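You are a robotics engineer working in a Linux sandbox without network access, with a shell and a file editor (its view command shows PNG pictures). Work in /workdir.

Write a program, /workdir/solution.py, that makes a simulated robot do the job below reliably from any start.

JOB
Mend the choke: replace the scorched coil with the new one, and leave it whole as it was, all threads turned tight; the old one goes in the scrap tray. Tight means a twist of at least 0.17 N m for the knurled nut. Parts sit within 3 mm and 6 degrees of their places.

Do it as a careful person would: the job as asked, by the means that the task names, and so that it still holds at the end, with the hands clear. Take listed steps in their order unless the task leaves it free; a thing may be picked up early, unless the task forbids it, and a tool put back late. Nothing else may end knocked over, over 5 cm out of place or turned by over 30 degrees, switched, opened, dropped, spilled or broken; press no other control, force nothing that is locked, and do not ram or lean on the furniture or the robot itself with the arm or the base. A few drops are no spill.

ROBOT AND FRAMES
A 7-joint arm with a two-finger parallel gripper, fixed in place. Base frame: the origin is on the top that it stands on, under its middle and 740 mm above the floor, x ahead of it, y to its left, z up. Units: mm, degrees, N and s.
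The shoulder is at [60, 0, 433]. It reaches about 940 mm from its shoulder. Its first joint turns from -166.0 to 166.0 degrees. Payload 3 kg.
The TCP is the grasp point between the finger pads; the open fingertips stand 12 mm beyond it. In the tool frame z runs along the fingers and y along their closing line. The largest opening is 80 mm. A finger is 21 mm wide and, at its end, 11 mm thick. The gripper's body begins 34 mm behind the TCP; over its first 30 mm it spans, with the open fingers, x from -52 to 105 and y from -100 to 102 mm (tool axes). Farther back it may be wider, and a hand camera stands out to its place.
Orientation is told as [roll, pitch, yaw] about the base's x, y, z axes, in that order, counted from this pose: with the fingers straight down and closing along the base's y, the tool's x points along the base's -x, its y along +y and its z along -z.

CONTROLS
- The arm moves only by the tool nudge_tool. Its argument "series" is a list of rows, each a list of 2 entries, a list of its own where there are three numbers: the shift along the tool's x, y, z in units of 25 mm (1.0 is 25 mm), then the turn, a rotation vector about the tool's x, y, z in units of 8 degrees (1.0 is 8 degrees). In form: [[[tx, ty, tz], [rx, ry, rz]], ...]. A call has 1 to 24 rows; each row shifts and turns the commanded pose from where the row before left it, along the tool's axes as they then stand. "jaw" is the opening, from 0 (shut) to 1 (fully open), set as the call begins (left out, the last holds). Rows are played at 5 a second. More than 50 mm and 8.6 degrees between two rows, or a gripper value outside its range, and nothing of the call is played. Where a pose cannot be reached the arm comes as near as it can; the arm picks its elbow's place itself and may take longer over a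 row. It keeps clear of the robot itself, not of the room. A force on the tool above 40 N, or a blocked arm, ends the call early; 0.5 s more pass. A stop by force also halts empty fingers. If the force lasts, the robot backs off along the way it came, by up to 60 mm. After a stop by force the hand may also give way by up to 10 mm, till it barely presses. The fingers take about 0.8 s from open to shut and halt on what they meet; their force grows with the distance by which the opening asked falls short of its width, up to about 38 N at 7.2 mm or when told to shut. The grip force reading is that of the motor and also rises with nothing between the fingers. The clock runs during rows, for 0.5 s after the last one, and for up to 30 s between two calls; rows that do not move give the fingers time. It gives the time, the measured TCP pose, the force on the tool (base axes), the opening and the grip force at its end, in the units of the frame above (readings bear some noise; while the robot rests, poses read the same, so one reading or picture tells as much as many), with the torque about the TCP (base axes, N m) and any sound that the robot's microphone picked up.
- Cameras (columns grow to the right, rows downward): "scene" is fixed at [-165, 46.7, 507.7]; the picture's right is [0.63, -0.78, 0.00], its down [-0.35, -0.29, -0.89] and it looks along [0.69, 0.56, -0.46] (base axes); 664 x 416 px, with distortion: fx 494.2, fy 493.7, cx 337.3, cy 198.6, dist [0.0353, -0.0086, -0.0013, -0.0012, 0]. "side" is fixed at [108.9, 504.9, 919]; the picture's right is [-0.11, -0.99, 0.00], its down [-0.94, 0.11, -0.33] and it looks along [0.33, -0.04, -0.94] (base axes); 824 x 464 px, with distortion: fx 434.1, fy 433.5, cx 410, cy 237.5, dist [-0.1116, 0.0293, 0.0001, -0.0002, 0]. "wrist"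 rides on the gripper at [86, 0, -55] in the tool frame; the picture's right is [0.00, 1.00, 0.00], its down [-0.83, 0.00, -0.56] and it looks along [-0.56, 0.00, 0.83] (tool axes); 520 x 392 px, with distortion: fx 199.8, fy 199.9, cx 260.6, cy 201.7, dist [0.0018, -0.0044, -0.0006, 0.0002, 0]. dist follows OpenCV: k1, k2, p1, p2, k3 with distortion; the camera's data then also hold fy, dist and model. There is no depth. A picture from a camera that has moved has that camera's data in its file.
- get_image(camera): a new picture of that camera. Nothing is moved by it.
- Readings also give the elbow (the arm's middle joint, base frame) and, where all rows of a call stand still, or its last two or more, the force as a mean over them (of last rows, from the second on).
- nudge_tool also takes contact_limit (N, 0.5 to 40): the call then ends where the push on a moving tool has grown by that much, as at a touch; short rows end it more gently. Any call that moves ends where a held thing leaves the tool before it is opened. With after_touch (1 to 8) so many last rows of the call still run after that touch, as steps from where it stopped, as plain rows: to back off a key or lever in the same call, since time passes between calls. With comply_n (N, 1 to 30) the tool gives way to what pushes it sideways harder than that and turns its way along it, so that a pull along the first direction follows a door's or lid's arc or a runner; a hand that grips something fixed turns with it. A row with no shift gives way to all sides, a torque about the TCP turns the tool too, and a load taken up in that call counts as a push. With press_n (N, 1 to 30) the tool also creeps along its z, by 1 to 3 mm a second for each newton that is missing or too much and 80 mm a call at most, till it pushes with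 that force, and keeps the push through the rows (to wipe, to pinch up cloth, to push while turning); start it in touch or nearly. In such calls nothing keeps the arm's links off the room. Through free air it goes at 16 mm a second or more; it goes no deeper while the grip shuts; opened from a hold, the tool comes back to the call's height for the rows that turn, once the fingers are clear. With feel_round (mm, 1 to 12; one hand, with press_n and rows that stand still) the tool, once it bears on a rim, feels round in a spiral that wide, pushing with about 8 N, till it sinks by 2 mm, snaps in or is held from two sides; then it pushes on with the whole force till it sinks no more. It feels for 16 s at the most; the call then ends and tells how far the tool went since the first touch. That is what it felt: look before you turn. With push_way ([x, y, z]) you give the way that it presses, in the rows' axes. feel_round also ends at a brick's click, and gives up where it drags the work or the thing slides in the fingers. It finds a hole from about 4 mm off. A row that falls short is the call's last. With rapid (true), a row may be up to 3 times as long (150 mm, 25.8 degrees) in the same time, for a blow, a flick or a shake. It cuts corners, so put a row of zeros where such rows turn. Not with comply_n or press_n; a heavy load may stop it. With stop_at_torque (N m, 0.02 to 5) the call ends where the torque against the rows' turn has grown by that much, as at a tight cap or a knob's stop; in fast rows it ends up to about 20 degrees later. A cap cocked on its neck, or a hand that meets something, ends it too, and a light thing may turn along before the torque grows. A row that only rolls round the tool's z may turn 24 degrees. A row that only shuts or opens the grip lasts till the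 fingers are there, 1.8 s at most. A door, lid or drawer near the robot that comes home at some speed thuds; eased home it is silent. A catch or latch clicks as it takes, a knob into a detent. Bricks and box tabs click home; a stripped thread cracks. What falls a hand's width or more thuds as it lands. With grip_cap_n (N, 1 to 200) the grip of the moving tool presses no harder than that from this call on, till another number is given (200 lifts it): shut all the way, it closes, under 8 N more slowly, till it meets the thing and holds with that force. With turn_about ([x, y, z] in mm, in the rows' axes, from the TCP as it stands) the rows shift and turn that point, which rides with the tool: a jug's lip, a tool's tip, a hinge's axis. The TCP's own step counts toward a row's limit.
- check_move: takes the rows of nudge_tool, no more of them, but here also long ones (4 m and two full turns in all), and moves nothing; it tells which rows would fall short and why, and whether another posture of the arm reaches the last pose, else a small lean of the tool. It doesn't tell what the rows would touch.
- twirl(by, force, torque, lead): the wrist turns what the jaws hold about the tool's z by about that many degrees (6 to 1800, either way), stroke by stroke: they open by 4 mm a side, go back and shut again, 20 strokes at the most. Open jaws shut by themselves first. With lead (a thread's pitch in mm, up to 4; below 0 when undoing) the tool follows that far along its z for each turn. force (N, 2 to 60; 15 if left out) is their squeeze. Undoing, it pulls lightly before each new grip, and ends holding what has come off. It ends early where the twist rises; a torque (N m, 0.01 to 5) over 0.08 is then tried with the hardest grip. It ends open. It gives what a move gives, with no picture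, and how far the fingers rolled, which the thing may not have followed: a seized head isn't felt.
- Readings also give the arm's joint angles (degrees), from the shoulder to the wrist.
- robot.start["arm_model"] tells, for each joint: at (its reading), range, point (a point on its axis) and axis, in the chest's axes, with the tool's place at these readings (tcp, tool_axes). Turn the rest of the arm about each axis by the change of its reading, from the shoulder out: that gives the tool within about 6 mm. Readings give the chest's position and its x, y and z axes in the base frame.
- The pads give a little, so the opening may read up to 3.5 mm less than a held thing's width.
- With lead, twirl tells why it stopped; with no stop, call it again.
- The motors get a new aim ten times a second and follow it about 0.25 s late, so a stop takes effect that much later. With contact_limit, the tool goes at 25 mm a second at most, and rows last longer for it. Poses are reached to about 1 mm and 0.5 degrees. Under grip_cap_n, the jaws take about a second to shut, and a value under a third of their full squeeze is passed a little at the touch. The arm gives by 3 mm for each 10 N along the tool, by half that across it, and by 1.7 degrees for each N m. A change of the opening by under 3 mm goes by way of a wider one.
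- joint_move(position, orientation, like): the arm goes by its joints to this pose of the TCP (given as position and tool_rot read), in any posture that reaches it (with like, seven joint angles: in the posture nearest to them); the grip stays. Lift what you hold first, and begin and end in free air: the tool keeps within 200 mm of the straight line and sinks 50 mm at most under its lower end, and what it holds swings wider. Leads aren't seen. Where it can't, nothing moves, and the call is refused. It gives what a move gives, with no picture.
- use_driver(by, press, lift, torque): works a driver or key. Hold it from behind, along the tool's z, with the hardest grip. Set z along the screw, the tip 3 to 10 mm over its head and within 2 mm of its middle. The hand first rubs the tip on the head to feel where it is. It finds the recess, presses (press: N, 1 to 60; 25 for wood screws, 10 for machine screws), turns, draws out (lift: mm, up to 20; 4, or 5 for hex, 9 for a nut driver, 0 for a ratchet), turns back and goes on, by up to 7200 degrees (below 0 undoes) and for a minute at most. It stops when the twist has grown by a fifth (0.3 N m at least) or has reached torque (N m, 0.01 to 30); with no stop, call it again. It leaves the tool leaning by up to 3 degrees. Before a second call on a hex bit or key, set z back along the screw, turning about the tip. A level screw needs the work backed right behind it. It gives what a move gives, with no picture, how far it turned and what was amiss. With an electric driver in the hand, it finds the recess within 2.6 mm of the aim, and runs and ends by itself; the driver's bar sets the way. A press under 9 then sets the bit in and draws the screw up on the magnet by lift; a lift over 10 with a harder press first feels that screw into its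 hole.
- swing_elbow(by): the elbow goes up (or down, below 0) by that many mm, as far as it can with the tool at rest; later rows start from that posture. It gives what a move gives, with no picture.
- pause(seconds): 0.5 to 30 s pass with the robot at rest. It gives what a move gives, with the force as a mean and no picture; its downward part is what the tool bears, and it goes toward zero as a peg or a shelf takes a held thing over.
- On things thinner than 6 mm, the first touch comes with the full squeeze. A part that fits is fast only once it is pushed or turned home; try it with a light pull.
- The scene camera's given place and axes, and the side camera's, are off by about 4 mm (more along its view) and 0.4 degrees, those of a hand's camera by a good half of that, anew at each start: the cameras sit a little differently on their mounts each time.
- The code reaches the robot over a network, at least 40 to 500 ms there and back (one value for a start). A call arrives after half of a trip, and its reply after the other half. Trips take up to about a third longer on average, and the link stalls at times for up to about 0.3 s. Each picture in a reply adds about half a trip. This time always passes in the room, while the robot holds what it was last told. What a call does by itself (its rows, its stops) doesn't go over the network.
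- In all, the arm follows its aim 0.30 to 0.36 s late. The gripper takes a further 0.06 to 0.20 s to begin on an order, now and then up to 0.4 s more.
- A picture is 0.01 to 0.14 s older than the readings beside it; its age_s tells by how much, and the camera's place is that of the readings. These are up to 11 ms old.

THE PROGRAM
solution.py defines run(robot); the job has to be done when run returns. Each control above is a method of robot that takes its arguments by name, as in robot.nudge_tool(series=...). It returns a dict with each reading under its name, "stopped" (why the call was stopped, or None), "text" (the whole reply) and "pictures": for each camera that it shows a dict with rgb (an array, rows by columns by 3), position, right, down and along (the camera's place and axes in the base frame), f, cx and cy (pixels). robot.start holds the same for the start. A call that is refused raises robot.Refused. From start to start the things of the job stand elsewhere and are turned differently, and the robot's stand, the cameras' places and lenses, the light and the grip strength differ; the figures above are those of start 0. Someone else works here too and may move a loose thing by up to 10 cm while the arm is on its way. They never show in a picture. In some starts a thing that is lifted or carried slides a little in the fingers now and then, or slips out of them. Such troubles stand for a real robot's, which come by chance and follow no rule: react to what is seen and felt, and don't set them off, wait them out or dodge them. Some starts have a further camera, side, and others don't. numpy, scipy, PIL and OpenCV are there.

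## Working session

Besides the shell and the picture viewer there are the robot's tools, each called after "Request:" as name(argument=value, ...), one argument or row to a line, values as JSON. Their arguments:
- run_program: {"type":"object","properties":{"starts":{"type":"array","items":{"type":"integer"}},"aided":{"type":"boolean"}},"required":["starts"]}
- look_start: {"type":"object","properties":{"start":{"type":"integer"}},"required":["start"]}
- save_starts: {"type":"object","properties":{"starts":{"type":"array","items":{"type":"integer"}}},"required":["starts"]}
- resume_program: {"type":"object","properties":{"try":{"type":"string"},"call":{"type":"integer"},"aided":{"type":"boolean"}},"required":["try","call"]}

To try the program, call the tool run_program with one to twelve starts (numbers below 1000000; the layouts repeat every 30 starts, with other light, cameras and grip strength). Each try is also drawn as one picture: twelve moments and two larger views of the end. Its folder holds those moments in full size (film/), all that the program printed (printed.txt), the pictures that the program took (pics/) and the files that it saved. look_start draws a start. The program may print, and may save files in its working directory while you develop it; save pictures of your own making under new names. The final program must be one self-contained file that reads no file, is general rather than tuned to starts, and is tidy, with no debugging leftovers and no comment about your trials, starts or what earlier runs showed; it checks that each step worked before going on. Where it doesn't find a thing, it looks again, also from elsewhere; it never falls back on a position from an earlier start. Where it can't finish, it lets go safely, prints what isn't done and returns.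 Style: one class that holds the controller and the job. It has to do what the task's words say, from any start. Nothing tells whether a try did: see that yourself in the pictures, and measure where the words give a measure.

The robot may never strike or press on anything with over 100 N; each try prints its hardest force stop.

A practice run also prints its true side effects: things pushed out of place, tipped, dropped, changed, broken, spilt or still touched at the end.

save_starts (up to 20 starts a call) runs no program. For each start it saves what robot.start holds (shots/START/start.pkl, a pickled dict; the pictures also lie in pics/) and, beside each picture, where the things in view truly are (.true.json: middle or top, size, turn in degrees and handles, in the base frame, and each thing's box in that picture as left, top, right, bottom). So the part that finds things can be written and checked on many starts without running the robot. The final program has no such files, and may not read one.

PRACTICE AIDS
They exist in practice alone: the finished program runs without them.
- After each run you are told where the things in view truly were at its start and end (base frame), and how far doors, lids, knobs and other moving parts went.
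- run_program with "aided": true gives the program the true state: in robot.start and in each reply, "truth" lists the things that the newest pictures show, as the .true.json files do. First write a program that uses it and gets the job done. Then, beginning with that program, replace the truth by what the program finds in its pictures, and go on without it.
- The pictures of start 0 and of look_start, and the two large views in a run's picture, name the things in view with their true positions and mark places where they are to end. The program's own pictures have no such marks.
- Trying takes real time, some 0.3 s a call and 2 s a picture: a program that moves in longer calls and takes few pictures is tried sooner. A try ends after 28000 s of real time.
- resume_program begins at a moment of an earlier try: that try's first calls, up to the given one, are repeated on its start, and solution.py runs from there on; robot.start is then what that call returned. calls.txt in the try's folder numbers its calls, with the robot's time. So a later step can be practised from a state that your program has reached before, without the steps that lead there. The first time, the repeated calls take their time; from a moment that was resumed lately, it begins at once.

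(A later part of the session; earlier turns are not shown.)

```bash
cd /workdir; ls; ls dev runs | head -100; wc -l dev/p*.py; cat dev/build.sh; cat dev/s.sh dev/v.sh dev/ed.py
```

```text
dev
pics
runs
shots
solution.py
start0
summ.py
dev:
base.py
build.sh
ed.py
exp_drop.py
exp_hand.py
exp_slip.py
exp_survey.py
lay.py
loc.py
mock.py
mont.py
old
old2
ortho.py
p1_geom.py
p2_parts.py
p3_map.py
p4_job.py
rl.py
s.sh
spy.py
v.sh
vt.py

runs:
003_start0
004_start0
005_start0
006_start1
006_start16
006_start4
006_start7
007_start7
008_start7
009_start7
010_start13
010_start17
010_start26
010_start7
011_start12
011_start14
011_start16
011_start19
011_start23
011_start27
011_start4
011_start5
011_start6
011_start7
011_start8
011_start9
012_start13
012_start7
013_start0
013_start1
013_start10
013_start12
013_start2
013_start3
013_start4
013_start5
013_start6
013_start7
013_start8
013_start9
014_start4
015_start12
016_start12
017_start12
018_start12
019_start11
019_start12
019_start14
019_start15
019_start16
019_start17
019_start19
019_start20
019_start6
019_start9
020_start11
020_start13
020_start16
020_start18
020_start21
020_start22
020_start23
020_start24
020_start25
020_start26
020_start28
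020_start29
021_start28
022_start28
023_start0
023_start1
023_start10
023_start12
023_start19
  396 dev/p1_geom.py
   86 dev/p2_parts.py
  135 dev/p3_map.py
 1133 dev/p4_job.py
 1750 total
#!/bin/sh
# build.sh [final | slip DROPS SALT]
cd /workdir/dev
cat p1_geom.py p2_parts.py p3_map.py p4_job.py > ../solution.py
[ "$1" = final ] || cat spy.py >> ../solution.py
[ "$1" = slip ] && { cat exp_slip.py; echo "DROPS=$2; SALT=$3"; } >> ../solution.py
python3 -c "import ast;ast.parse(open('../solution.py').read())"
#!/bin/sh
# summary of runs: s.sh 013
for d in runs/$1_start*; do echo "== $d $(tail -1 $d/log.txt | cut -c1-9) $(grep -c 'press_n' $d/log.txt) feel; $(cat $d/printed.txt | tr '\n' ' ' | cut -c1-200)"; grep -n '!!' $d/log.txt | sed 's/InterruptedError //; s/  */ /g' | cut -c1-130 | head -${2:-8}; done
#!/bin/sh
# compact log view: v.sh run from to [width]
sed -n "$2,$3p" runs/$1/log.txt | sed 's/stopped in row/r/; s/the force on the tool changed by as much as was asked.*/touch/; s/contact_limit/cl/; s/\[ */[/g; s/  */ /g; s/ j3 [-0-9]*//' | cut -c1-${4:-170}
import re
p='/workdir/dev/p4_job.py'; s=open(p).read()
def sub(a,b,n=1):
    global s
    assert s.count(a)>=1,('missing',a)
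    assert n!=1 or s.count(a)==1,('many',a)
    s=s.replace(a,b)
def meth(name,new,ind='    '):
    """replace a whole def"""
    global s
    m=re.search(r'^'+ind+r'def '+name+r'\(.*?(?=^'+ind+r'(def |class |# -)|^\S|\Z)',s,re.S|re.M)
    assert m,name
    tail=re.search(r'\n*\Z',m.group(0)).group(0)
    s=s[:m.start()]+(new.strip('\n')+tail if new else '')+s[m.end():]
def save(): open(p,'w').write(s)
```

```bash
cd /workdir; sed -n 1,520p dev/p4_job.py
```

```text
# ----------------------------------------------------------------------------------------- arm

SHOULDER = np.array([60.0, 0.0, 433.0])
UPPER_ARM, FOREARM = 327, 393
WRIST_REACH = (225, 710)      # from the shoulder
ROLL_RANGE = (-98, 202)       # the wrist's range of yaw, counted from the hand's bearing
NUT_REACH = (310, 780)        # radii at which the hand can turn a nut with the fingers down
LEAN_RANGE = np.array([[-30, -32, 0], [30, 45, 0]])     # about the tool's axes, near the bench
OVER_CHOKE = 145              # a height of the TCP that clears the choke
OVER_ALL = 330                # and one that clears everything on the bench
CLUTTER = 105                 # the height allowed for what is seen to stand up, but is not known
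TALL = 280                    # and the most that it may have
THREAD = 6.0                  # turns, of 1 mm each, from a stud's first thread to the nut's seat
TIGHT = 0.27
GRASP_PRICES = {"usual": 0, "square": 40, "rough": 200}
MOUNT_SLACK = (2, 2, 3, 0.2, 0.2, 0.2)
STUD_FEET = np.array([[x, 0, 0] for x in STUDS])
ATTEMPTS = [(0, 0, 0), (0, 0, 0), (0, 0, 0.5), (0, 0, -0.5),    # along, across, twist
            (1, 0, 0), (-1, 0, 0), (0, 1, 0), (0, -1, 0)]

Setback = InterruptedError    # an attempt went wrong; look again and retry


def bearing(point):
    point = np.asarray(point)
    return np.degrees(np.arctan2(point[..., 1], point[..., 0] - SHOULDER[0]))


def radius(point):
    point = np.asarray(point)
    return np.hypot(point[..., 0] - SHOULDER[0], point[..., 1])


def around(distance, direction, height):
    return at_height(SHOULDER + ray(direction) * distance, height)


def overreach(point, fingers):
    """How far the wrist is out of its reach, or bent too far back, with the TCP at a point and the
    fingers this way."""
    back = SHOULDER - point + 207 * fingers
    along, across = -(back * fingers).sum(-1), np.linalg.norm(np.cross(back, fingers), axis=-1) - 88
    wrist = np.hypot(along, across)
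    span = wrist.clip(*WRIST_REACH)
    corner = np.arccos((FOREARM ** 2 + span ** 2 - UPPER_ARM ** 2) / (2 * FOREARM * span))
    lean = np.arccos(np.clip(-fingers[..., 2], -1, 1))
    bend = np.degrees(corner - np.arctan2(across, along) + 0.3 * lean)
    return np.abs(wrist - span) + 3 * np.maximum(bend - 18, 0)


def reachable(hand):
    """The same pose, but leaning in or out as far as the arm needs to get there."""
    leans = np.arange(-45, 45.1, 0.5)
    axes = turn(np.outer(leans, ray(bearing(spot(hand)) + 90))) @ hand[:3, :3]
    return frame(spot(hand), axes[np.argmin(np.abs(leans) + 60 * overreach(spot(hand), axes[:, :, 2]))])


def hand_at(point, yaw):
    return frame(point, turn(UP * yaw) @ FINGERS_DOWN)


def leaning(point, yaw, pitch):
    return nudged(hand_at(point, yaw), [0, 0, 0, 0, pitch, 0])


def unwound(point, yaw):
    """A yaw as the wrist counts it at a point, without a jump anywhere in its range."""
    middle = bearing(point) + np.mean(ROLL_RANGE)
    return middle + wrap(yaw - middle)


def roll_left(point, yaw):
    """How far the wrist is from the nearer end of its range; below 0 it is beyond it."""
    return np.ptp(ROLL_RANGE) / 2 - np.abs(wrap(yaw - bearing(point) - np.mean(ROLL_RANGE)))


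def yaw_of(hand):
    axes = hand[:3, :3] @ FINGERS_DOWN
    yaw = np.degrees(np.arctan2(axes[1, 0] - axes[0, 1], axes[0, 0] + axes[1, 1]))
    return float(unwound(spot(hand), yaw))


def lean_of(hand):
    """The turn about its own axes that has taken the hand from pointing straight down."""
    return turn_between(turn(UP * yaw_of(hand)) @ FINGERS_DOWN, hand[:3, :3])


def route(start, goal, step):
    """Poses of the hand along a straight line, close enough together to be rows."""
    first, last = (np.r_[spot(hand), yaw_of(hand), lean_of(hand)] for hand in (start, goal))
    count = max(np.linalg.norm((last - first)[:3]) / step, np.linalg.norm((last - first)[3:]) / 8, 1)
    poses = [start]
    for between in np.linspace(first, last, int(np.ceil(count)) + 1)[1:]:
        pose = reachable(hand_at(between[:3], between[3]) @ frame(UP * 0, turn(between[4:])))
        leg = step_between(poses[-1], pose)
        shares = np.linspace(0, 1, int(np.linalg.norm(leg[3:]) / 8.4) + 2)[1:]
        poses += [nudged(poses[-1], leg * share) for share in shares]
    return poses[1:]


@cache
def underside(opening, spacing=5):
    """Points on the lower faces of the fingers and of the gripper's body, and round the wrist, in
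    the tool frame."""
    gap = opening / 2
    faces = [(-10, 10, gap, gap + 11, 12), (-10, 10, gap, gap + 19, -2), (-12, 12, gap, gap + 26, -11),
             (-13, 13, gap + 15, gap + 56, -22), (-28, 28, 0, 104, -33), (-40, 40, 0, 90, -42),
             (-52, 70, 0, 35, -45), (68, 98, 0, 22, -49)]
    wrist = ray(np.arange(0, 360, 30))[:, None] * 52 - np.outer(np.arange(120, 281, 20), UP)
    return np.vstack([[(x, side * y, z) for x0, x1, y0, y1, z in faces for side in (-1, 1)
                       for x in np.linspace(x0, x1, int((x1 - x0) / spacing) + 2)
                       for y in np.linspace(y0, y1, int((y1 - y0) / spacing) + 2)], *wrist])


def failures(part, pose):
    """A price for each time that about this pose has been of no use with the part."""
    return sum(60 for other in part.tried
               if np.abs(other - pose)[:3, :3].max() < 0.5 and apart(spot(other), spot(pose)) < 40)


def righting(in_hand):
    """The lean that brings a held part as near to upright as the bench allows, and the tilt
    that is left."""
    wanted = turn_between(FINGERS_DOWN, in_hand[:3, :3].T)
    lean = wanted.clip(*LEAN_RANGE)
    return lean, float(np.linalg.norm(wanted - lean))


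def standing(part, in_hand, foot, yaw):
    """The hand's pose that stands a held part on a point."""
    hand = hand_at(UP * 0, yaw) @ frame(UP * 0, turn(righting(in_hand)[0]))
    lowest = apply(hand @ in_hand, part.points)[:, 2].min()
    return frame(foot - at_height(apply(hand @ in_hand, part.waist), lowest), hand[:3, :3])


def grasps(part):
    """All the ways to have a loose part between the pads with the hand about upright.  Their kind
    is "usual" (as on the choke), "square" (pads flat on its sides) or "rough" (just anyhow), and
    leeway is how much higher the hand may stay."""
    shifts = [0] if part.round else np.linspace(-1, 1, 9) * (part.length / 2 - 12)
    pitches = range(-180, 180, 15) if part.round else range(-45, 46, 15)
    vectors = [[0, pitch, 0] for pitch in pitches] + [[-90, 0, 0], [90, 0, 0]]
    ways = [("square", pose, pivoted(pose, part.waist, vector) @ frame(part.waist, FINGERS_DOWN))
            for pose in alike(part, part.pose) for vector in vectors]
    ways += [("usual", pose, pose @ part.grip) for pose in alike(part, part.pose)]
    ways += [("rough", part.pose, leaning(apply(part.pose, part.waist), heading(part.pose) + yaw, pitch))
             for yaw in range(0, 360, 15 if part.round else 180) for pitch in range(-30, 46, 15)]
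    for kind, pose, hand in ways:
        lean = lean_of(hand)
        if (hand[2, 2] > 0 or np.abs(lean - lean.clip(*LEAN_RANGE)).max() > 2
                or roll_left(spot(hand), yaw_of(hand)) < 0.5 * np.linalg.norm(lean)):
            continue
        width = float(np.ptp(apply(pose, part.points) @ hand[:3, 1]))
        price = GRASP_PRICES[kind] + 0.3 * np.linalg.norm(lean) + 2 * (width - part.width) * (kind == "rough")
        leeway = 3.5 if kind == "usual" else 12 * abs(hand[2, 2]) + 10 * abs(hand[2, 0]) - 1.5
        for shift in [0] if kind == "usual" else shifts:
            yield Record(kind=kind, pose=pose, hand=frame(pose[:3, 0] * shift) @ hand, width=width,
                         price=price + 0.5 * abs(shift), leeway=leeway)


class ChokeRepair:
    """The controller and the job."""

    def __init__(self, robot):
        self.robot, self.reading = robot, robot.start
        self.aim, self.doubt = self.tool(), 0.1
        self.mount = inverse(self.tool()) @ view_of(robot.start["pictures"]["wrist"]).camera
        self.views, self.trail, self.shunned = [], [], []
        self.choke = self.bench = self.free = None
        self.held = self.in_hand = None
        self.held_width, self.held_as_usual = 0.0, False
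        self.nuts = [nut_on(x) for x in STUDS]
        self.bars = bars()
        self.rings = [ring_on(x) for x in LEGS]
        self.coils = [coil_on(x, "coil") for x in LEGS]
        self.new_coil, self.tray = coil_on(0, "new coil"), scrap_tray()
        self.new_coil.place = self.tray.place = "lost"
        self.parts = [*self.nuts, *self.bars, *self.rings, *self.coils, self.new_coil, self.tray]

    # ---------------------------------------------------------------------------------- moving

    def tool(self):
        axes = Rotation.from_euler("xyz", self.reading["tool_rot"], degrees=True).as_matrix()
        return frame(self.reading["position"], axes @ FINGERS_DOWN)

    def yaw(self):
        return yaw_of(self.aim)

    def play(self, poses, **options):
        """Take the commanded pose through these poses; False if the arm stopped before the end."""
        for first in range(0, len(poses), 24):
            batch = poses[first:first + 24]
            steps = np.array([step_between(a, b) for a, b in zip([self.aim, *batch], batch)])
            rows = (steps.reshape(-1, 2, 3) / [[25], [8]]).round(5).tolist()
            self.reading = self.robot.nudge_tool(series=rows, **options)
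            short = re.search(r"out of reach\D*(\d+)", self.reading["text"])
            if self.reading["stopped"] or "press_n" in options:
                self.aim, self.doubt = self.tool(), 4.0
            elif short:
                self.aim, self.doubt = batch[int(short.group(1)) - 1], 4.0
            else:
                self.aim = batch[-1]
                self.doubt += 0.3 * (np.linalg.norm(steps[:, :3], axis=1).sum() / 300) ** 2
            self.check_hold()
            if self.reading["stopped"] or short:
                return False
        return True

    def check_hold(self):
        part = self.held
        if part and self.reading["opening"] < self.held_width - 6:
            part.pose, part.place, self.held = self.tool() @ self.in_hand, "lost", None
            raise Setback(f"the {part.name} slipped out of the fingers")

    def reckon(self):
        """Rows are relative, so the commanded pose is reckoned.  Draw it toward the measured one."""
        gain = self.doubt / (self.doubt + 1)
        self.aim = nudged(self.aim, gain * step_between(self.aim, self.tool()))
        self.doubt *= 1 - gain

    def sweep(self, poses, **options):
        """Go through poses in free air."""
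        if not self.play(poses, **options):
            raise Setback("the arm was stopped on its way")
        self.reckon()

    def move(self, goal, step, **options):
        return self.play(route(self.aim, goal, step), **options)

    def glide(self, goal, step=45, **options):
        self.sweep(route(self.aim, goal, step), **options)

    def home_in(self, goal):
        """Close what gap is left between the measured pose and a goal."""
        for _ in range(2):
            if np.linalg.norm(spot(self.tool()) - spot(goal)) > 1.2:
                self.doubt += 3
                self.reckon()
                self.move(goal, 2, contact_limit=5)

    def rise(self, height):
        if self.aim[2, 3] < height - 1:
            self.glide(lifted_to(self.aim, height), step=30 if self.held else 45)

    def roll(self, by, lead=0.0, **options):
        """Turn about the fingers (anticlockwise from above), once they have opened or shut;
        lead is a rise at the end."""
        count = max(1, int(np.ceil(abs(by) / 23.9)))
        poses = [nudged(self.aim, [0, 0, 0, 0, 0, -by * (i + 1) / count]) for i in range(count)]
        poses = [self.aim] * ("jaw" in options) + poses
        return self.play(poses + [raised(poses[-1], lead)] * bool(lead), **options)

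    def set_jaw(self, opening):
        self.play([self.aim] * 2, jaw=min(opening / 80, 1))

    def lower(self, goal, careful, force=3.0, fine=2.0):
        """Go down to a pose, the last stretch slowly; True if something was touched."""
        brink = raised(goal, careful)
        poses = route(self.aim, brink, 5) if self.aim[2, 3] > brink[2, 3] + 1 else [self.aim]
        return not self.play(poses + route(poses[-1], goal, fine), contact_limit=force)

    def by_joints(self, point, roll):
        """Go by the joints into a posture with the elbow upright; False if there is no way."""
        towards = float(bearing(point))
        try:
            self.reading = self.robot.joint_move(
                position=point.tolist(), orientation=[0, 0, float(wrap(towards + roll))],
                like=[towards, -15, 0, 145, 0, 50, -roll])
        except self.robot.Refused:
            return False
        self.aim, self.doubt = self.tool(), 1.0
        return True

    def swing(self, point):
        """Go to a point high over the bench; if the stand's mast is in the way, pass inside it."""
        detours = [around(200, bearing(spot(self.aim)) + side, 700) for side in (35, 70, 0, -35, -70)]
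        if not self.by_joints(point, -90):
            if not any(self.by_joints(via, -90) and self.by_joints(point, -90) for via in detours):
                raise Setback("the arm finds no way to the bench")

    def least_height(self, goal):
        """OVER_ALL if the way to a pose passes closer to something tall than its ends lie."""
        if self.free is None:
            return 0
        way = look_up(room(~self.free), np.linspace(spot(self.aim), spot(goal), 30))
        return OVER_ALL * (way.min() < min(way[0], way[-1], 100) - 25)

    def travel(self, goal, **options):
        """Take the empty hand up, across and down to a pose in free air."""
        turning = yaw_of(goal) - self.yaw()
        if apart(spot(self.aim), spot(goal)) > 15 or abs(turning) > 10:
            height = max(OVER_CHOKE, goal[2, 3], self.least_height(goal))
            self.rise(height)
            if abs(turning) > 45:
                low, high = bearing(spot(self.aim)) + np.array(ROLL_RANGE)
                self.roll(np.clip(yaw_of(goal), low, high) - self.yaw())
            self.glide(lifted_to(goal, height), **options)
            if height - goal[2, 3] < 1:
                return
        self.glide(goal, step=30, **options)

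    def carry(self, goal, floor=30):
        """Take the held part to just above a pose of the hand, as low as the things on the way
        allow, so that it cannot fall far."""
        relief = np.maximum(spread(self.relief(), 15), floor)
        points = np.vstack([underside(self.held_width, 10), apply(self.in_hand, self.held.points)])
        way = [self.aim, *route(self.aim, goal, 30)]
        need = np.array([hand[2, 3] + overlap(relief, apply(hand, points)) + 12 for hand in way])
        need = np.maximum(maximum_filter1d(need, 3), self.least_height(goal))
        heights = np.minimum(np.maximum.accumulate(need), np.maximum.accumulate(need[::-1])[::-1])
        poses = [self.aim]
        for hand, height in zip(way, heights):
            poses += route(poses[-1], lifted_to(hand, height), 40)
        self.sweep(poses[1:])

    def nearest_yaw(self, point, yaws):
        yaws = [float(unwound(point, yaw)) for yaw in yaws if roll_left(point, yaw) >= 0]
        return min(yaws, key=lambda yaw: abs(yaw - self.yaw()))

    # ---------------------------------------------------------------------------------- seeing

    def look(self):
        view = view_of(self.robot.get_image(camera="wrist")["pictures"]["wrist"])
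        view.tool = self.tool()
        view.camera = view.tool @ self.mount
        mask_hand(view, view.tool, self.reading["opening"])
        return view

    def look_round(self, point, facing):
        """Pictures from one point, with the hand turned to each side that the wrist allows."""
        yaws = sorted(unwound(point, yaw) for yaw in facing + np.arange(0, 360, 90)
                      if roll_left(point, yaw) >= 0)
        views = []
        for yaw in yaws[::1 if self.yaw() < np.mean(yaws) else -1]:
            self.travel(hand_at(point, yaw), jaw=1)
            views.append(self.look())
        return views

    def reseat_camera(self, step, views):
        self.mount = nudged(self.mount, step)
        for view in views:
            view.camera = view.tool @ self.mount

    def assembly(self, *without):
        """The core and the parts that are on it, in the choke's frame."""
        seated = [part for part in self.parts
                  if part.place == "seat" and not any(part is other for other in without)]
        return placed(CORE) + [(frame(part.seat + UP * part.off), solid)
                               for part in seated for solid in part.solids]

    def seat_of(self, part):
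        return self.choke @ frame(part.seat + UP * part.off)

    def loose(self, without=None):
        """The parts that lie about at known places, in the base frame."""
        return [(part.pose, solid) for part in self.parts for solid in part.solids
                if part.place in ("bench", "tray", "astray") and part is not without]

    def scene(self, without=None):
        """Everything whose place is known, in the base frame."""
        return [(self.choke @ pose, solid) for pose, solid in self.assembly(without)] + self.loose(without)

    def relief(self, without=None, rim=CLUTTER):
        """The known things, and the unknown ones rising steeply from the height of their rims."""
        unknown = np.clip(2 * room(self.free), rim, TALL) * ~self.free
        return np.maximum(relief_of(self.scene(without)), unknown)

    def search_choke(self, views, centre, reach, mount_slack=(0,) * 6):
        """The best fit of the choke within reach of a point, or None if there is no good one."""
        body = self.assembly()
        poses = candidates(views, body, [(np.eye(4), range(0, 180, 3))], centre, reach, 3, 2 + reach // 100)
        if self.choke is not None:
            facing = heading(self.choke)
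            poses = [self.choke] + [upright(spot(pose), facing + wrap(heading(pose) - facing, 180))
                                    for pose in poses]
        fits = [fit(views, body, pose, (5, 5, 0, 0, 0, 3), (), mount_slack) for pose in poses]
        best = max(fits, key=lambda found: found.score + 0.03 * (found is fits[0]))
        return best if best.score > 0.38 and best.count > 250 else None

    def check_choke(self, view):
        """A setback, and a new study, if the picture does not show the choke where it was."""
        found = self.search_choke([view], spot(self.choke), 125)
        if found is None or np.abs(apply(inverse(self.choke) @ found.pose, STUD_FEET) - STUD_FEET).max() > 2.5:
            self.study_choke()
            raise Setback("the choke was not where it had been")

    def weigh_up(self, part, views, pose, slack):
        """Fit a part; its score is nil unless enough of it shows, in the right colour, and clear
        of the bench and of the other things."""
        others = [(place, solid) for place, solid in self.scene(part) if not solid.hollow]
        found = fit(views, placed(part.solids), pose, slack, others)
        inner = apply(found.pose, part.face - 4 * UP)
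        sunk = apply(found.pose, part.points)[:, 2].min() < -4.5 or (
            part is not self.tray and hidden(inner, inner + 0.01 * UP, others).mean() > 0.3)
        if sunk or found.count < 40 or not part.tint(*colour_at(views, apply(found.pose, part.face))):
            found.score = 0.0
        return found

    def see(self, part, views, centre, reach):
        """Find a part that stands on the bench within reach of a point."""
        tray = part is self.tray
        yaws = [0] if part.round else range(0, 90 if tray else 180, 3)
        poses = candidates(views, placed(part.solids), [(np.eye(4), yaws)], centre, reach,
                           3 if tray else 2, 6, part.tint)
        poses += [part.pose] * (part.place == "bench")
        slack = (6, 6, 0, 0, 0, 0 if part.round else 4)
        taken = relief_of(self.scene(part)) > 6
        fits = [self.weigh_up(part, views, pose, slack) for pose in poses
                if tray or not look_up(taken, spot(pose))]
        fits = [found for found in fits if found.score > (0.3 if tray else 0.42)]
        if not fits:
            return False
        best = max(fits, key=lambda found: found.score - 0.0007 * min(apart(spot(found.pose), centre), 150))
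        part.pose, part.place = best.pose, "bench"
        return True

    def locate(self, part, views, centre, reach):
        """The best fits, at different places, of a part that may have come to rest in any way.
        Close by it may lie on anything; what has rolled far is down on the bench.  Glints can
        mislead as to how a round part lies, so those get a second search."""
        relief = relief_of(self.scene(part))
        support = np.minimum(spread(relief, part.length / 2) + 3, 115 if reach < 200 else 5)
        limits = np.dstack([relief - part.width / 2, support])
        slack = (4, 4, 4, 10, 10, 0) if part.round else (4, 4, 4, 10, 3, 3)

        def search(centre, reach):
            poses = candidates(views, placed(part.solids), attitudes(part), centre, reach, 2.5, 25,
                               part.tint, limits)
            fits = [self.weigh_up(part, views, pose, slack) for pose in poses]
            best = []
            for found in sorted(fits, key=merit, reverse=True):
                if merit(found) > 0.2 and all(apart(spot(found.pose), spot(b.pose)) > 25 for b in best):
                    best.append(found)
            return best[:3]

        fits = search(centre, reach)
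        if part.round:
            fits = [max([found, *search(spot(found.pose), 20)], key=merit) for found in fits]
        return sorted(fits, key=lambda found: -merit(found) - 0.15 * look_up(self.free, spot(found.pose)))

    def settle(self, part, pose):
        """Note where a part has been found."""
        pose = min(alike(part, pose), key=tilt)
        lowest = apply(pose, part.points)[:, 2].min()
        part.pose, part.place = raised(pose, -lowest if lowest < 2 else 1), "astray"
        if tilt(pose) < 6 and lowest < 2:
            part.pose, part.place = upright(at_height(spot(pose), 0), heading(pose)), "bench"
        elif tilt(pose) < (8 if part.round else 3) and np.linalg.norm(spot(part.pose) - spot(self.seat_of(part))) < 3.5:
            part.place = "seat"

    def on_seat(self, part, views):
        slack = (2, 2, 2, 0, 0, 0) if part.round else (2, 2, 2, 0, 2, 1)
        found = self.weigh_up(part, views, self.seat_of(part), slack)
        return found.score > 0.35 and np.linalg.norm(spot(found.pose) - spot(self.seat_of(part))) < 3

    def look_over(self, point, height):
        """Pictures all round from as nearly above a point as the hand can turn freely."""
        clear = self.bench & (radius(GRID) > 330) & (radius(GRID) < 800 - height / 4)
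        spots = GRID[clear & ((room(~self.free) > 100) | (height >= OVER_ALL))]
        nearest = spots[np.linalg.norm(spots - at_height(point, 0), axis=1).argmin()]
        return self.look_round(at_height(nearest, height), bearing(nearest) + 5)

    def hunt(self, part):
        """Look for a lost part from above where it last was, then from further up and further off."""
        last = apply(part.pose, part.waist)
        stations = [(last, 165, 140), (last, OVER_ALL, 330), (last, 200, 180)]
        stations += [(around(520, np.clip(bearing(last) + side, -100, 95), 0), OVER_ALL, 350) for side in (0, 40, -40)]
        for centre, height, reach in stations:
            for found in self.locate(part, self.look_over(centre, height), centre, reach):
                point = apply(found.pose, part.waist)
                fits = [found]
                if (height > 165 or apart(point, centre) > 70) and merit(found) > (0.25 if height > 165 else 0.3):
                    fits = self.locate(part, self.look_over(point, 165), point, 30)
                if fits and merit(fits[0]) > 0.38:
                    return self.settle(part, fits[0].pose)
        raise RuntimeError(f"the {part.name} is nowhere to be seen")

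    def first_bearing(self):
        """Toward the reddest spot in the first pictures, which is likely to be the tray."""
        redness = np.zeros(GRID.shape[:2], np.float32)
        for picture in self.robot.start["pictures"].values():
            view = view_of(picture)
            r, g, _ = sample(view.image, project(view, GRID + UP * 15), border=cv2.BORDER_CONSTANT).T
            redness += (r > 1.6 * g + 10).T
        redness = cv2.GaussianBlur(redness, (0, 0), 30 / CELL) * (radius(GRID) < 850)
        return float(bearing(GRID.reshape(-1, 3)[redness.argmax()])) if redness.any() else 0.0

    def survey(self):
        """Look all round from above until the choke, the new coil and the tray are found."""
        self.rise(390)
        first = self.first_bearing()
        for towards in np.clip(first + np.array([0, 50, -50, 100, -100]), -100, 95):
            self.swing(around(410, towards, 390))
            views = self.look_round(spot(self.aim), self.yaw())
            self.views += views
            centre = around(500, towards, 0)
            found = self.choke is None and self.search_choke(views, centre, 400, MOUNT_SLACK)
            if found:
                self.choke = found.pose
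                self.reseat_camera(found.mount, self.views)
            if self.choke is not None:
                wanted = [part for part in (self.tray, self.new_coil) if part.place == "lost"]
                if all([self.see(part, views, centre, 450) for part in wanted]):
                    return
        raise RuntimeError("the choke, the new coil and the tray were not all found")

    def study_choke(self):
        """Look at the choke from above and then from several sides: this places it, and the camera
        on the hand.  Parts that were put back may sit a little off, so they are left out."""
        for side in (0, 180, 90):
            point = at_height(spot(self.choke), OVER_ALL)
            self.travel(hand_at(point, self.nearest_yaw(point, self.yaw() + side + np.array([0, 70]))))
            overview = self.look()
            found = self.search_choke([overview], spot(self.choke), 200)
            if found:
                break
        else:
            raise Setback("the choke is not where it was")
```

```bash
cd /workdir; sed -n 520,860p dev/p4_job.py
```

```text
            raise Setback("the choke is not where it was")
        self.choke = found.pose
        views = self.look_round(at_height(spot(self.choke), 175), heading(self.choke))
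        put_back = [part for part in self.parts if part.pose is not None and part.place == "seat"]
        covers = [(self.seat_of(part), solid) for part in put_back for solid in part.solids]
        found = fit(views, self.assembly(*put_back), self.choke, (5, 5, 0, 0, 0, 3), covers,
                    MOUNT_SLACK, spans=(14, 8, 4, 2.5))
        if found.score < 0.42:
            raise Setback("the choke does not look the same from all sides")
        self.choke = found.pose
        self.views += [overview, *views]
        self.reseat_camera(found.mount, self.views)
        return views

    def scorched_leg(self, views):
        """The index of the coil whose winding is darkest."""
        def brightness(coil):
            winding = (ray(np.arange(0, 360, 15))[:, None] * 22 + np.outer([6, 12, 18, 24], UP))
            points = apply(self.choke, winding.reshape(-1, 3) + coil.seat)
            return max(colour_at([view], points[~hidden(points, spot(view.camera), self.scene())])[0]
                       for view in views if abs(wrap(heading(view.tool) - heading(self.choke), 180)) > 45)
        return int(np.argmin([brightness(coil) for coil in self.coils]))

    # -------------------------------------------------------------------------------- planning

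    def seat_yaws(self, part):
        """Bars are held lengthwise, and the same way round each time; rings and coils askew,
        which keeps the camera off the studs."""
        point = spot(self.seat_of(part))
        if part.threaded:
            return [float(bearing(point) + ROLL_RANGE[1])]
        for sides in ([part.facing], (35, 145, 215, 325) if part.round else (0, 180)):
            yaws = [heading(self.choke) + side for side in sides if side is not None]
            yaws = [float(unwound(point, yaw)) for yaw in yaws if roll_left(point, yaw) >= 0]
            if yaws:
                return yaws

    def booked(self, part, rim=CLUTTER):
        """The relief, with the other parts' places and the room that the fingers need there."""
        relief = self.relief(part, rim)
        for other in self.parts:
            pose = other.pose if other.place == "bench" else other.park
            if other is not part and other is not self.tray and pose is not None:
                area = stamp(patch(pose, other.length, other.width)) | stamp(patch(pose, 22, other.width + 30))
                relief = np.maximum(relief, area * np.float32(other.height))
        return relief

    def parking_costs(self, part, in_hand, feet, yaw, reliefs):
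        """What speaks against standing a part at these points.  There should be room for the next
        grip too: the usual one, or, till the part is upright, one with the hand leaning either way."""
        hand = standing(part, in_hand, UP * 0, yaw)
        hands = [(np.inf, hand)]
        if righting(in_hand)[1] > 20:
            hands += [(200, leaning(spot(hand), yaw, pitch)) for pitch in LEAN_RANGE[:, 1]]
        elif not np.allclose(in_hand, inverse(part.grip), atol=0.1):
            hands += [(500, upright(UP * 0, yaw) @ part.grip)]
        own = apply(hand @ in_hand, part.points[::4])
        edge = look_up(room(~self.bench), feet[:, None] + own).min(1)
        cost = np.where(edge < 14, np.inf, 3 * np.maximum(45 - edge, 0))
        cost[roll_left(feet, yaw) < 12 + 0.5 * np.linalg.norm(lean_of(hand))] = np.inf
        for most, pose in hands:
            points = np.vstack([own, apply(pose, underside(part.width + 14, 12))])
            points[:, 2] = np.maximum(points[:, 2] - 3, 0.5)
            cost[overreach(feet + spot(pose), pose[:3, 2]) > 0] += most
            for price, relief in reliefs:
                left = np.isfinite(cost)
                cost[left] += np.where(overlap(relief, feet[left, None] + points) > 0, min(price, most), 0)
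        return cost

    def plan_parking(self, part, in_hand, origin, yaws):
        """A clear spot on the bench near the origin, with a clear way to it and little turning."""
        relief = self.booked(part)
        reliefs = [(price, spread(relief, by)) for price, by in ((np.inf, 5), (120, 10), (50, 20))]
        reliefs.append((300, spread(self.booked(part, TALL), 10)))
        feet = GRID[::2, ::2][(self.bench & (relief == 0))[::2, ::2]]
        feet = feet[(radius(feet) > 330) & (radius(feet) < 750)]
        way = look_up(room(~self.free), np.linspace(origin, feet, 12))
        cost = np.linalg.norm(feet - at_height(origin, 0), axis=1) + 3 * np.maximum(radius(feet) - 660, 0)
        cost += 4 * np.maximum(min(way[0, 0], 100) - way.min(0), 0)
        cost += sum(150 * (np.linalg.norm(feet - foot, axis=1) < 60) for foot in self.shunned)
        best = (np.inf, None)
        for yaw in sorted(yaws[0] + np.arange(0, 360, 15), key=lambda yaw: abs(wrap(yaw - yaws[0]))):
            total = cost + 0.8 * np.min([np.abs(unwound(feet, yaw) - other) for other in yaws], axis=0)
            near = total < best[0]
            if near.any():
                total = total[near] + self.parking_costs(part, in_hand, feet[near], yaw, reliefs)
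                if total.min() < best[0]:
                    best = (total.min(), upright(feet[near][total.argmin()], yaw))
        if best[1] is None:
            raise RuntimeError(f"there is no room on the bench for the {part.name}")
        part.park = best[1]

    def plan_grasp(self, part):
        """The grasp that is clear of other things and does most to get the part upright; None if
        there is none."""
        relief, wide = self.relief(part, 0), spread(self.relief(part, TALL), 10)
        usual = heading(part.park) if part.park is not None else self.yaw()
        best = (np.inf, None)
        for grasp in grasps(part):
            points = apply(grasp.hand, underside(round(grasp.width) + 14))
            lift = max(overlap(relief, points) + 1.5, 0)
            grasp.hand, yaw = raised(grasp.hand, lift), yaw_of(grasp.hand)
            if lift > grasp.leeway or overreach(spot(grasp.hand), grasp.hand[:3, 2]) > 0:
                continue
            cost = (2 * righting(inverse(grasp.hand) @ grasp.pose)[1] + grasp.price
                    + 20 * (overlap(wide, points) > lift) + 0.04 * abs(wrap(yaw - usual))
                    + failures(part, grasp.hand))
            if cost < best[0]:
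                best = (cost, grasp)
        return best[1] if best[0] < 700 else None

    def fingertip_at(self, part, tips, pitches):
        """The pose of the shut fingers, with their end at one of these points, that is least in the way."""
        reliefs = [self.relief(part, 0), spread(self.relief(part, TALL), 10)]
        hands = [leaning(tip, yaw, pitch) @ frame([10 * np.sign(pitch), 0, -12]) for tip in tips
                 for yaw in range(0, 360, 15) for pitch in pitches if roll_left(tip, yaw) > 25]
        return min(hands, key=lambda hand: (
            np.dot([20, 1], [max(overlap(relief, apply(hand, underside(0))), 0) for relief in reliefs])
            + 0.6 * np.linalg.norm(lean_of(hand)) + 0.5 * apart(spot(hand), tips[0])
            + 60 * overreach(spot(hand), hand[:3, 2]) + failures(part, hand) / 4))

    def crowding(self, part, shifts):
        """What would speak against gripping a part after each of these shifts."""
        relief, waist = spread(self.relief(part, 0), 5), apply(part.pose, part.waist)
        cost = 300 - np.minimum(look_up(room(relief > waist[2]), waist + shifts), 120)
        options = list(grasps(part))
        for grasp in options[::1 + len(options) // 250]:
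            points = apply(raised(grasp.hand, grasp.leeway - 1.5), underside(round(grasp.width) + 14, 10))
            clear = overlap(relief, shifts[..., None, :] + points) <= 0
            clear &= overreach(spot(grasp.hand) + shifts, grasp.hand[:3, 2]) == 0
            cost[clear] = np.minimum(cost[clear], grasp.price / 2)
        return cost + 2 * np.maximum(50 - look_up(room(~self.bench), waist + shifts), 0)

    def plan_drag(self, part):
        """How the shut fingers can bring a part to where they get round it: by pressing on its top,
        which works best sideways, or by pushing a bar from behind."""
        relief = self.relief(part, 0)
        own, waist = apply(part.pose, part.points), apply(part.pose, part.waist)
        tops = own[own[:, 2] > own[:, 2].max() - 2]
        tops = tops.mean(0) + 0.75 * np.vstack([UP * 0, tops[::1 + len(tops) // 16] - tops.mean(0)])
        on_top = self.fingertip_at(part, tops, range(-30, 46, 15))
        options = [(on_top, way, 0, 30 + 90 * abs(ray(way)[0]) * (not part.round)) for way in range(0, 360, 15)]
        for way in range(0, 360 * (not part.round), 90):
            ahead = ray(heading(part.pose) + way)
            behind = at_height(waist + ahead * (((own - waist) @ ahead).min() - 20), own[:, 2].min() + 3)
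            options.append((self.fingertip_at(part, [behind], [0]), way, 8, 0))
        lengths = np.arange(0, 131, 10)
        shifts = np.array([np.outer(lengths, ray(heading(part.pose) + way)) for _, way, _, _ in options])
        costs = self.crowding(part, shifts) + 0.2 * lengths + np.where(lengths < 20, 1000, 0)
        marks = [upright(waist, heading(part.pose) + way) for _, way, _, _ in options]
        for (hand, _, gap, price), steps, cost, mark in zip(options, shifts, costs, marks):
            points = np.vstack([own + UP, apply(hand, underside(0))])
            clashes = (look_up(relief, steps[:, None] + points) > points[:, 2]).sum(1)
            blocked = (clashes > clashes[0] + 2) | (overreach(spot(hand) + steps, hand[:3, 2]) > 3)
            cost += price + failures(part, mark) + 1000 * np.maximum.accumulate(blocked)
            cost += 1000 * (gap and overlap(relief, points[len(own):]) > 0)
        option, length = np.unravel_index(costs.argmin(), costs.shape)
        hand, _, gap, _ = options[option]
        part.tried += [hand, marks[option]]
        return Record(hand=hand, gap=gap, shift=shifts[option, length])

    def nuts_in_reach(self, centres, yaw, spare=0):
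        reach = np.array([radius(centres + ray(yaw) * x) for x in STUDS])
        return (reach.min(0) >= NUT_REACH[0] + spare) & (reach.max(0) <= NUT_REACH[1] - spare)

    def plan_slide(self):
        """Two poses of the choke, after a swing about one end and after a straight shift, that
        bring both nuts within reach by a short and clear way."""
        low, high = room(~self.bench | (relief_of(self.loose()) > 0)), room(~self.free)
        rim = loop(rectangle(240, 84), 0)[::3, :3]
        least = min(look_up(low, apply(self.choke, rim)).min(), 14)
        best = (np.inf, None)
        for end, twist in product((-120, 120), range(-60, 61, 10)):
            swing = [pivoted(self.choke, [end, 0, 0], UP * twist * share) for share in np.linspace(0, 1, 6)]
            origin, facing = spot(swing[-1]), heading(swing[-1])
            goals = plan_grid(origin, 160, 8).reshape(-1, 3)
            goals = goals[self.nuts_in_reach(goals, facing, 12)]
            if len(goals) and all(look_up(low, apply(pose, rim)).min() >= least for pose in swing):
                left = np.array([look_up(low, share * (goals - origin)[:, None] + apply(swing[-1], rim)).min(1)
                                 for share in (0.2, 0.4, 0.6, 0.8, 1)])
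                headroom = np.min([look_up(high, goals + ray(facing) * x) for x in STUDS], axis=0)
                cost = (np.linalg.norm(goals - origin, axis=1) + 2.5 * abs(twist) + 30 * bool(twist)
                        + 2 * np.maximum(30 - left[-1], 0) + 4 * np.maximum(60 - headroom, 0))
                cost[left.min(0) < least] = np.inf
                if cost.min() < best[0]:
                    best = (cost.min(), [swing[-1], upright(goals[cost.argmin()], facing)])
        if best[1] is None:
            raise RuntimeError("there is no room to bring the nuts within reach")
        return best[1]

    # -------------------------------------------------------------------------------- handling

    def haul(self, way, along):
        """Slide the whole choke through these poses by one place on its clamp bar, taking some of
        its weight."""
        grips = [frame([along, 0, 94], turn(UP * side) @ FINGERS_DOWN) for side in (0, 180)]
        grip = max(grips, key=lambda grip: min(
            10, *(roll_left(spot(pose @ grip), yaw_of(pose @ grip)) for pose in way))
            - 0.01 * abs(yaw_of(way[0] @ grip) - self.yaw()))
        self.travel(lifted_to(way[0] @ grip, 160), jaw=0.55)
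        self.check_choke(self.look())
        self.glide(raised(way[0] @ grip, 30), step=20)
        if self.lower(way[0] @ grip, 6, force=6, fine=4):
            raise Setback("the fingers met something beside the clamp bar")
        self.set_jaw(0)
        if abs(self.reading["opening"] - 24) > 4:
            raise Setback("the fingers missed the clamp bar")
        gripped, poses = self.tool(), route(self.aim, raised(way[0] @ grip, 9), 3)
        for pose in way[1:]:
            poses += route(poses[-1], raised(pose @ grip, 9), 6)
        self.play(poses)
        self.move(lifted_to(self.aim, 94), 3)
        moved = self.tool() @ inverse(gripped) @ self.choke
        self.choke = upright(at_height(spot(moved), 0), heading(moved))
        self.set_jaw(44)
        self.rise(160)
        self.study_choke()

    def slide(self, goal):
        """Swing the choke by the end that has further to go, and then shift it by its middle."""
        twist = wrap(heading(goal) - heading(self.choke))
        if abs(twist) > 4:
            ways = np.linalg.norm(apply(goal, STUD_FEET) - apply(self.choke, STUD_FEET), axis=1)
            side = np.sign(ways[1] - ways[0])
            self.haul([pivoted(self.choke, [-120 * side, 0, 0], UP * by)
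                       for by in np.linspace(0, twist + np.sign(twist), 9)], 65 * side)
        shift = spot(goal) - spot(self.choke)
        if np.linalg.norm(shift) > 6:
            way = [self.choke, frame(shift + 4 * shift / np.linalg.norm(shift)) @ self.choke]
            reach = {x: radius([apply(pose, [x, 0, 0]) for pose in way]) for x in range(-45, 46, 15)}
            self.haul(way, min(reach, key=lambda x: abs(x) + 10 * np.abs(reach[x] - reach[x].clip(320, 765)).sum()))

    def bring_in_reach(self):
        if not self.nuts_in_reach(spot(self.choke), heading(self.choke)):
            for goal in self.plan_slide():
                self.trail.append(self.choke)
                self.slide(goal)
            if not self.nuts_in_reach(spot(self.choke), heading(self.choke)):
                raise Setback("the choke did not slide all the way")

    def slide_back(self):
        """Return the choke along the way it came."""
        while len(self.trail) > 1:
            self.slide(self.trail[-1])
            self.trail.pop()
        for home in self.trail * 3:
            self.slide(home)
        if any(apart(spot(self.choke), spot(home)) > 25 for home in self.trail):
            raise Setback("the choke did not slide all the way")

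    def close_on(self, part, hand, least, most):
        """Go down round a part and grip it; its width should be between two values."""
        if not self.lower(hand, 4, force=5):
            self.home_in(hand)
        elif self.aim[2, 3] > hand[2, 3] + 3:
            raise Setback(f"the fingers came down on something at the {part.name}")
        self.set_jaw(0)
        if not least - 3 < self.reading["opening"] < most + 1.8:
            raise Setback(f"the fingers did not close on the {part.name}")

    def take(self, part, hand, pose):
        """Note how a part lies in the hand; the pads have centred and squared it."""
        self.in_hand = inverse(hand) @ pose
        self.in_hand[::2, 3] = spot(inverse(self.tool()) @ pose)[::2]
        self.held, self.held_width, part.place = part, self.reading["opening"], "hand"
        self.held_as_usual = True

    def release(self, place):
        part = self.held
        part.pose, part.place, self.held = self.tool() @ self.in_hand, place, None
        self.set_jaw(self.held_width + 14)

    def foot_height(self):
        return apply(self.tool() @ self.in_hand, self.held.points)[:, 2].min()

    def reach_for_seated(self, part, yaw):
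        """Hover over a part on the choke, check that all is in place, and grip it."""
        pose = upright(spot(self.seat_of(part)), yaw)
        self.travel(lifted_to(pose @ part.grip, 160), jaw=(part.width + 14) / 80)
        self.check_choke(self.look())
        self.close_on(part, pose @ part.grip, part.width, part.width)
        return pose

    def lift_off(self, part):
        wanted = unwound(spot(part.park), heading(part.park)) if part.park is not None else self.yaw()
        yaw = min(self.seat_yaws(part), key=lambda yaw: abs(yaw - wanted))
        pose = self.reach_for_seated(part, yaw)
        self.take(part, pose @ part.grip, pose)
        part.facing = round(yaw - heading(self.choke))
        if not self.move(raised(self.aim, part.entry - part.seat[2] + 8), 5, contact_limit=20):
            raise Setback(f"the {part.name} is stuck")

    def nut_is_fast(self):
        """Try the gripped nut with a light pull, and go back if it holds."""
        start = self.aim
        self.move(raised(start, 4), 2)
        self.play([self.aim] * 3)
        fast = self.reading.get("mean force", self.reading["force"])[2] < -3.5
        if fast:
            self.move(start, 4)
        return fast

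    def unscrew(self, nut):
        stroke = np.ptp(ROLL_RANGE)
        yaw = self.seat_yaws(nut)[0] - stroke
        self.reach_for_seated(nut, yaw)
        for _ in range(14):
            self.roll(stroke, lead=min(stroke / 360, THREAD - nut.off), jaw=0)
            nut.off = min(nut.off + stroke / 360, THREAD)
            if abs(self.reading["opening"] - nut.width) > 3:
                raise Setback("the fingers lost the nut")
            if nut.off == THREAD and not self.nut_is_fast():
                self.take(nut, self.tool(), self.tool() @ inverse(nut.grip))
                self.glide(raised(self.aim, 10), step=5)
                return
            self.roll(yaw - self.yaw(), jaw=(nut.width + 12) / 80)
        raise RuntimeError("a nut does not come off")

    def drag(self, part):
        """Move a part out from where the fingers cannot get round it."""
        plan = self.plan_drag(part)
        part.place = "lost"
        self.travel(lifted_to(plan.hand, max(plan.hand[2, 3] + 60, OVER_CHOKE)), jaw=0)
        self.lower(raised(plan.hand, 0 if plan.gap else -8), 14, force=4)
        if abs(self.aim[2, 3] - plan.hand[2, 3]) < 5:
            push = dict(press_n=10, push_way=(-self.aim[2, :3]).round(4).tolist())
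            if plan.gap:
                push = dict(contact_limit=15)
            self.play([self.aim] * 5, **push)
            self.move(frame(plan.shift * (1 + plan.gap / np.linalg.norm(plan.shift))) @ self.aim, 5, **push)
            part.pose = frame(plan.shift) @ part.pose
        self.glide(raised(self.aim, 20), step=5)
        raise Setback(f"the fingers cannot get round the {part.name}")

    def look_closely(self, part, grasp):
        """Correct a grasp of a part on the bench by a picture from just above it."""
        if not self.see(part, [self.look()], spot(grasp.pose), 130):
            part.place = "lost"
            raise Setback(f"the {part.name} is not where it was")
        pose = min(alike(part, part.pose), key=lambda pose: np.abs(pose - grasp.pose)[:3, :3].max())
        if part.round:
```

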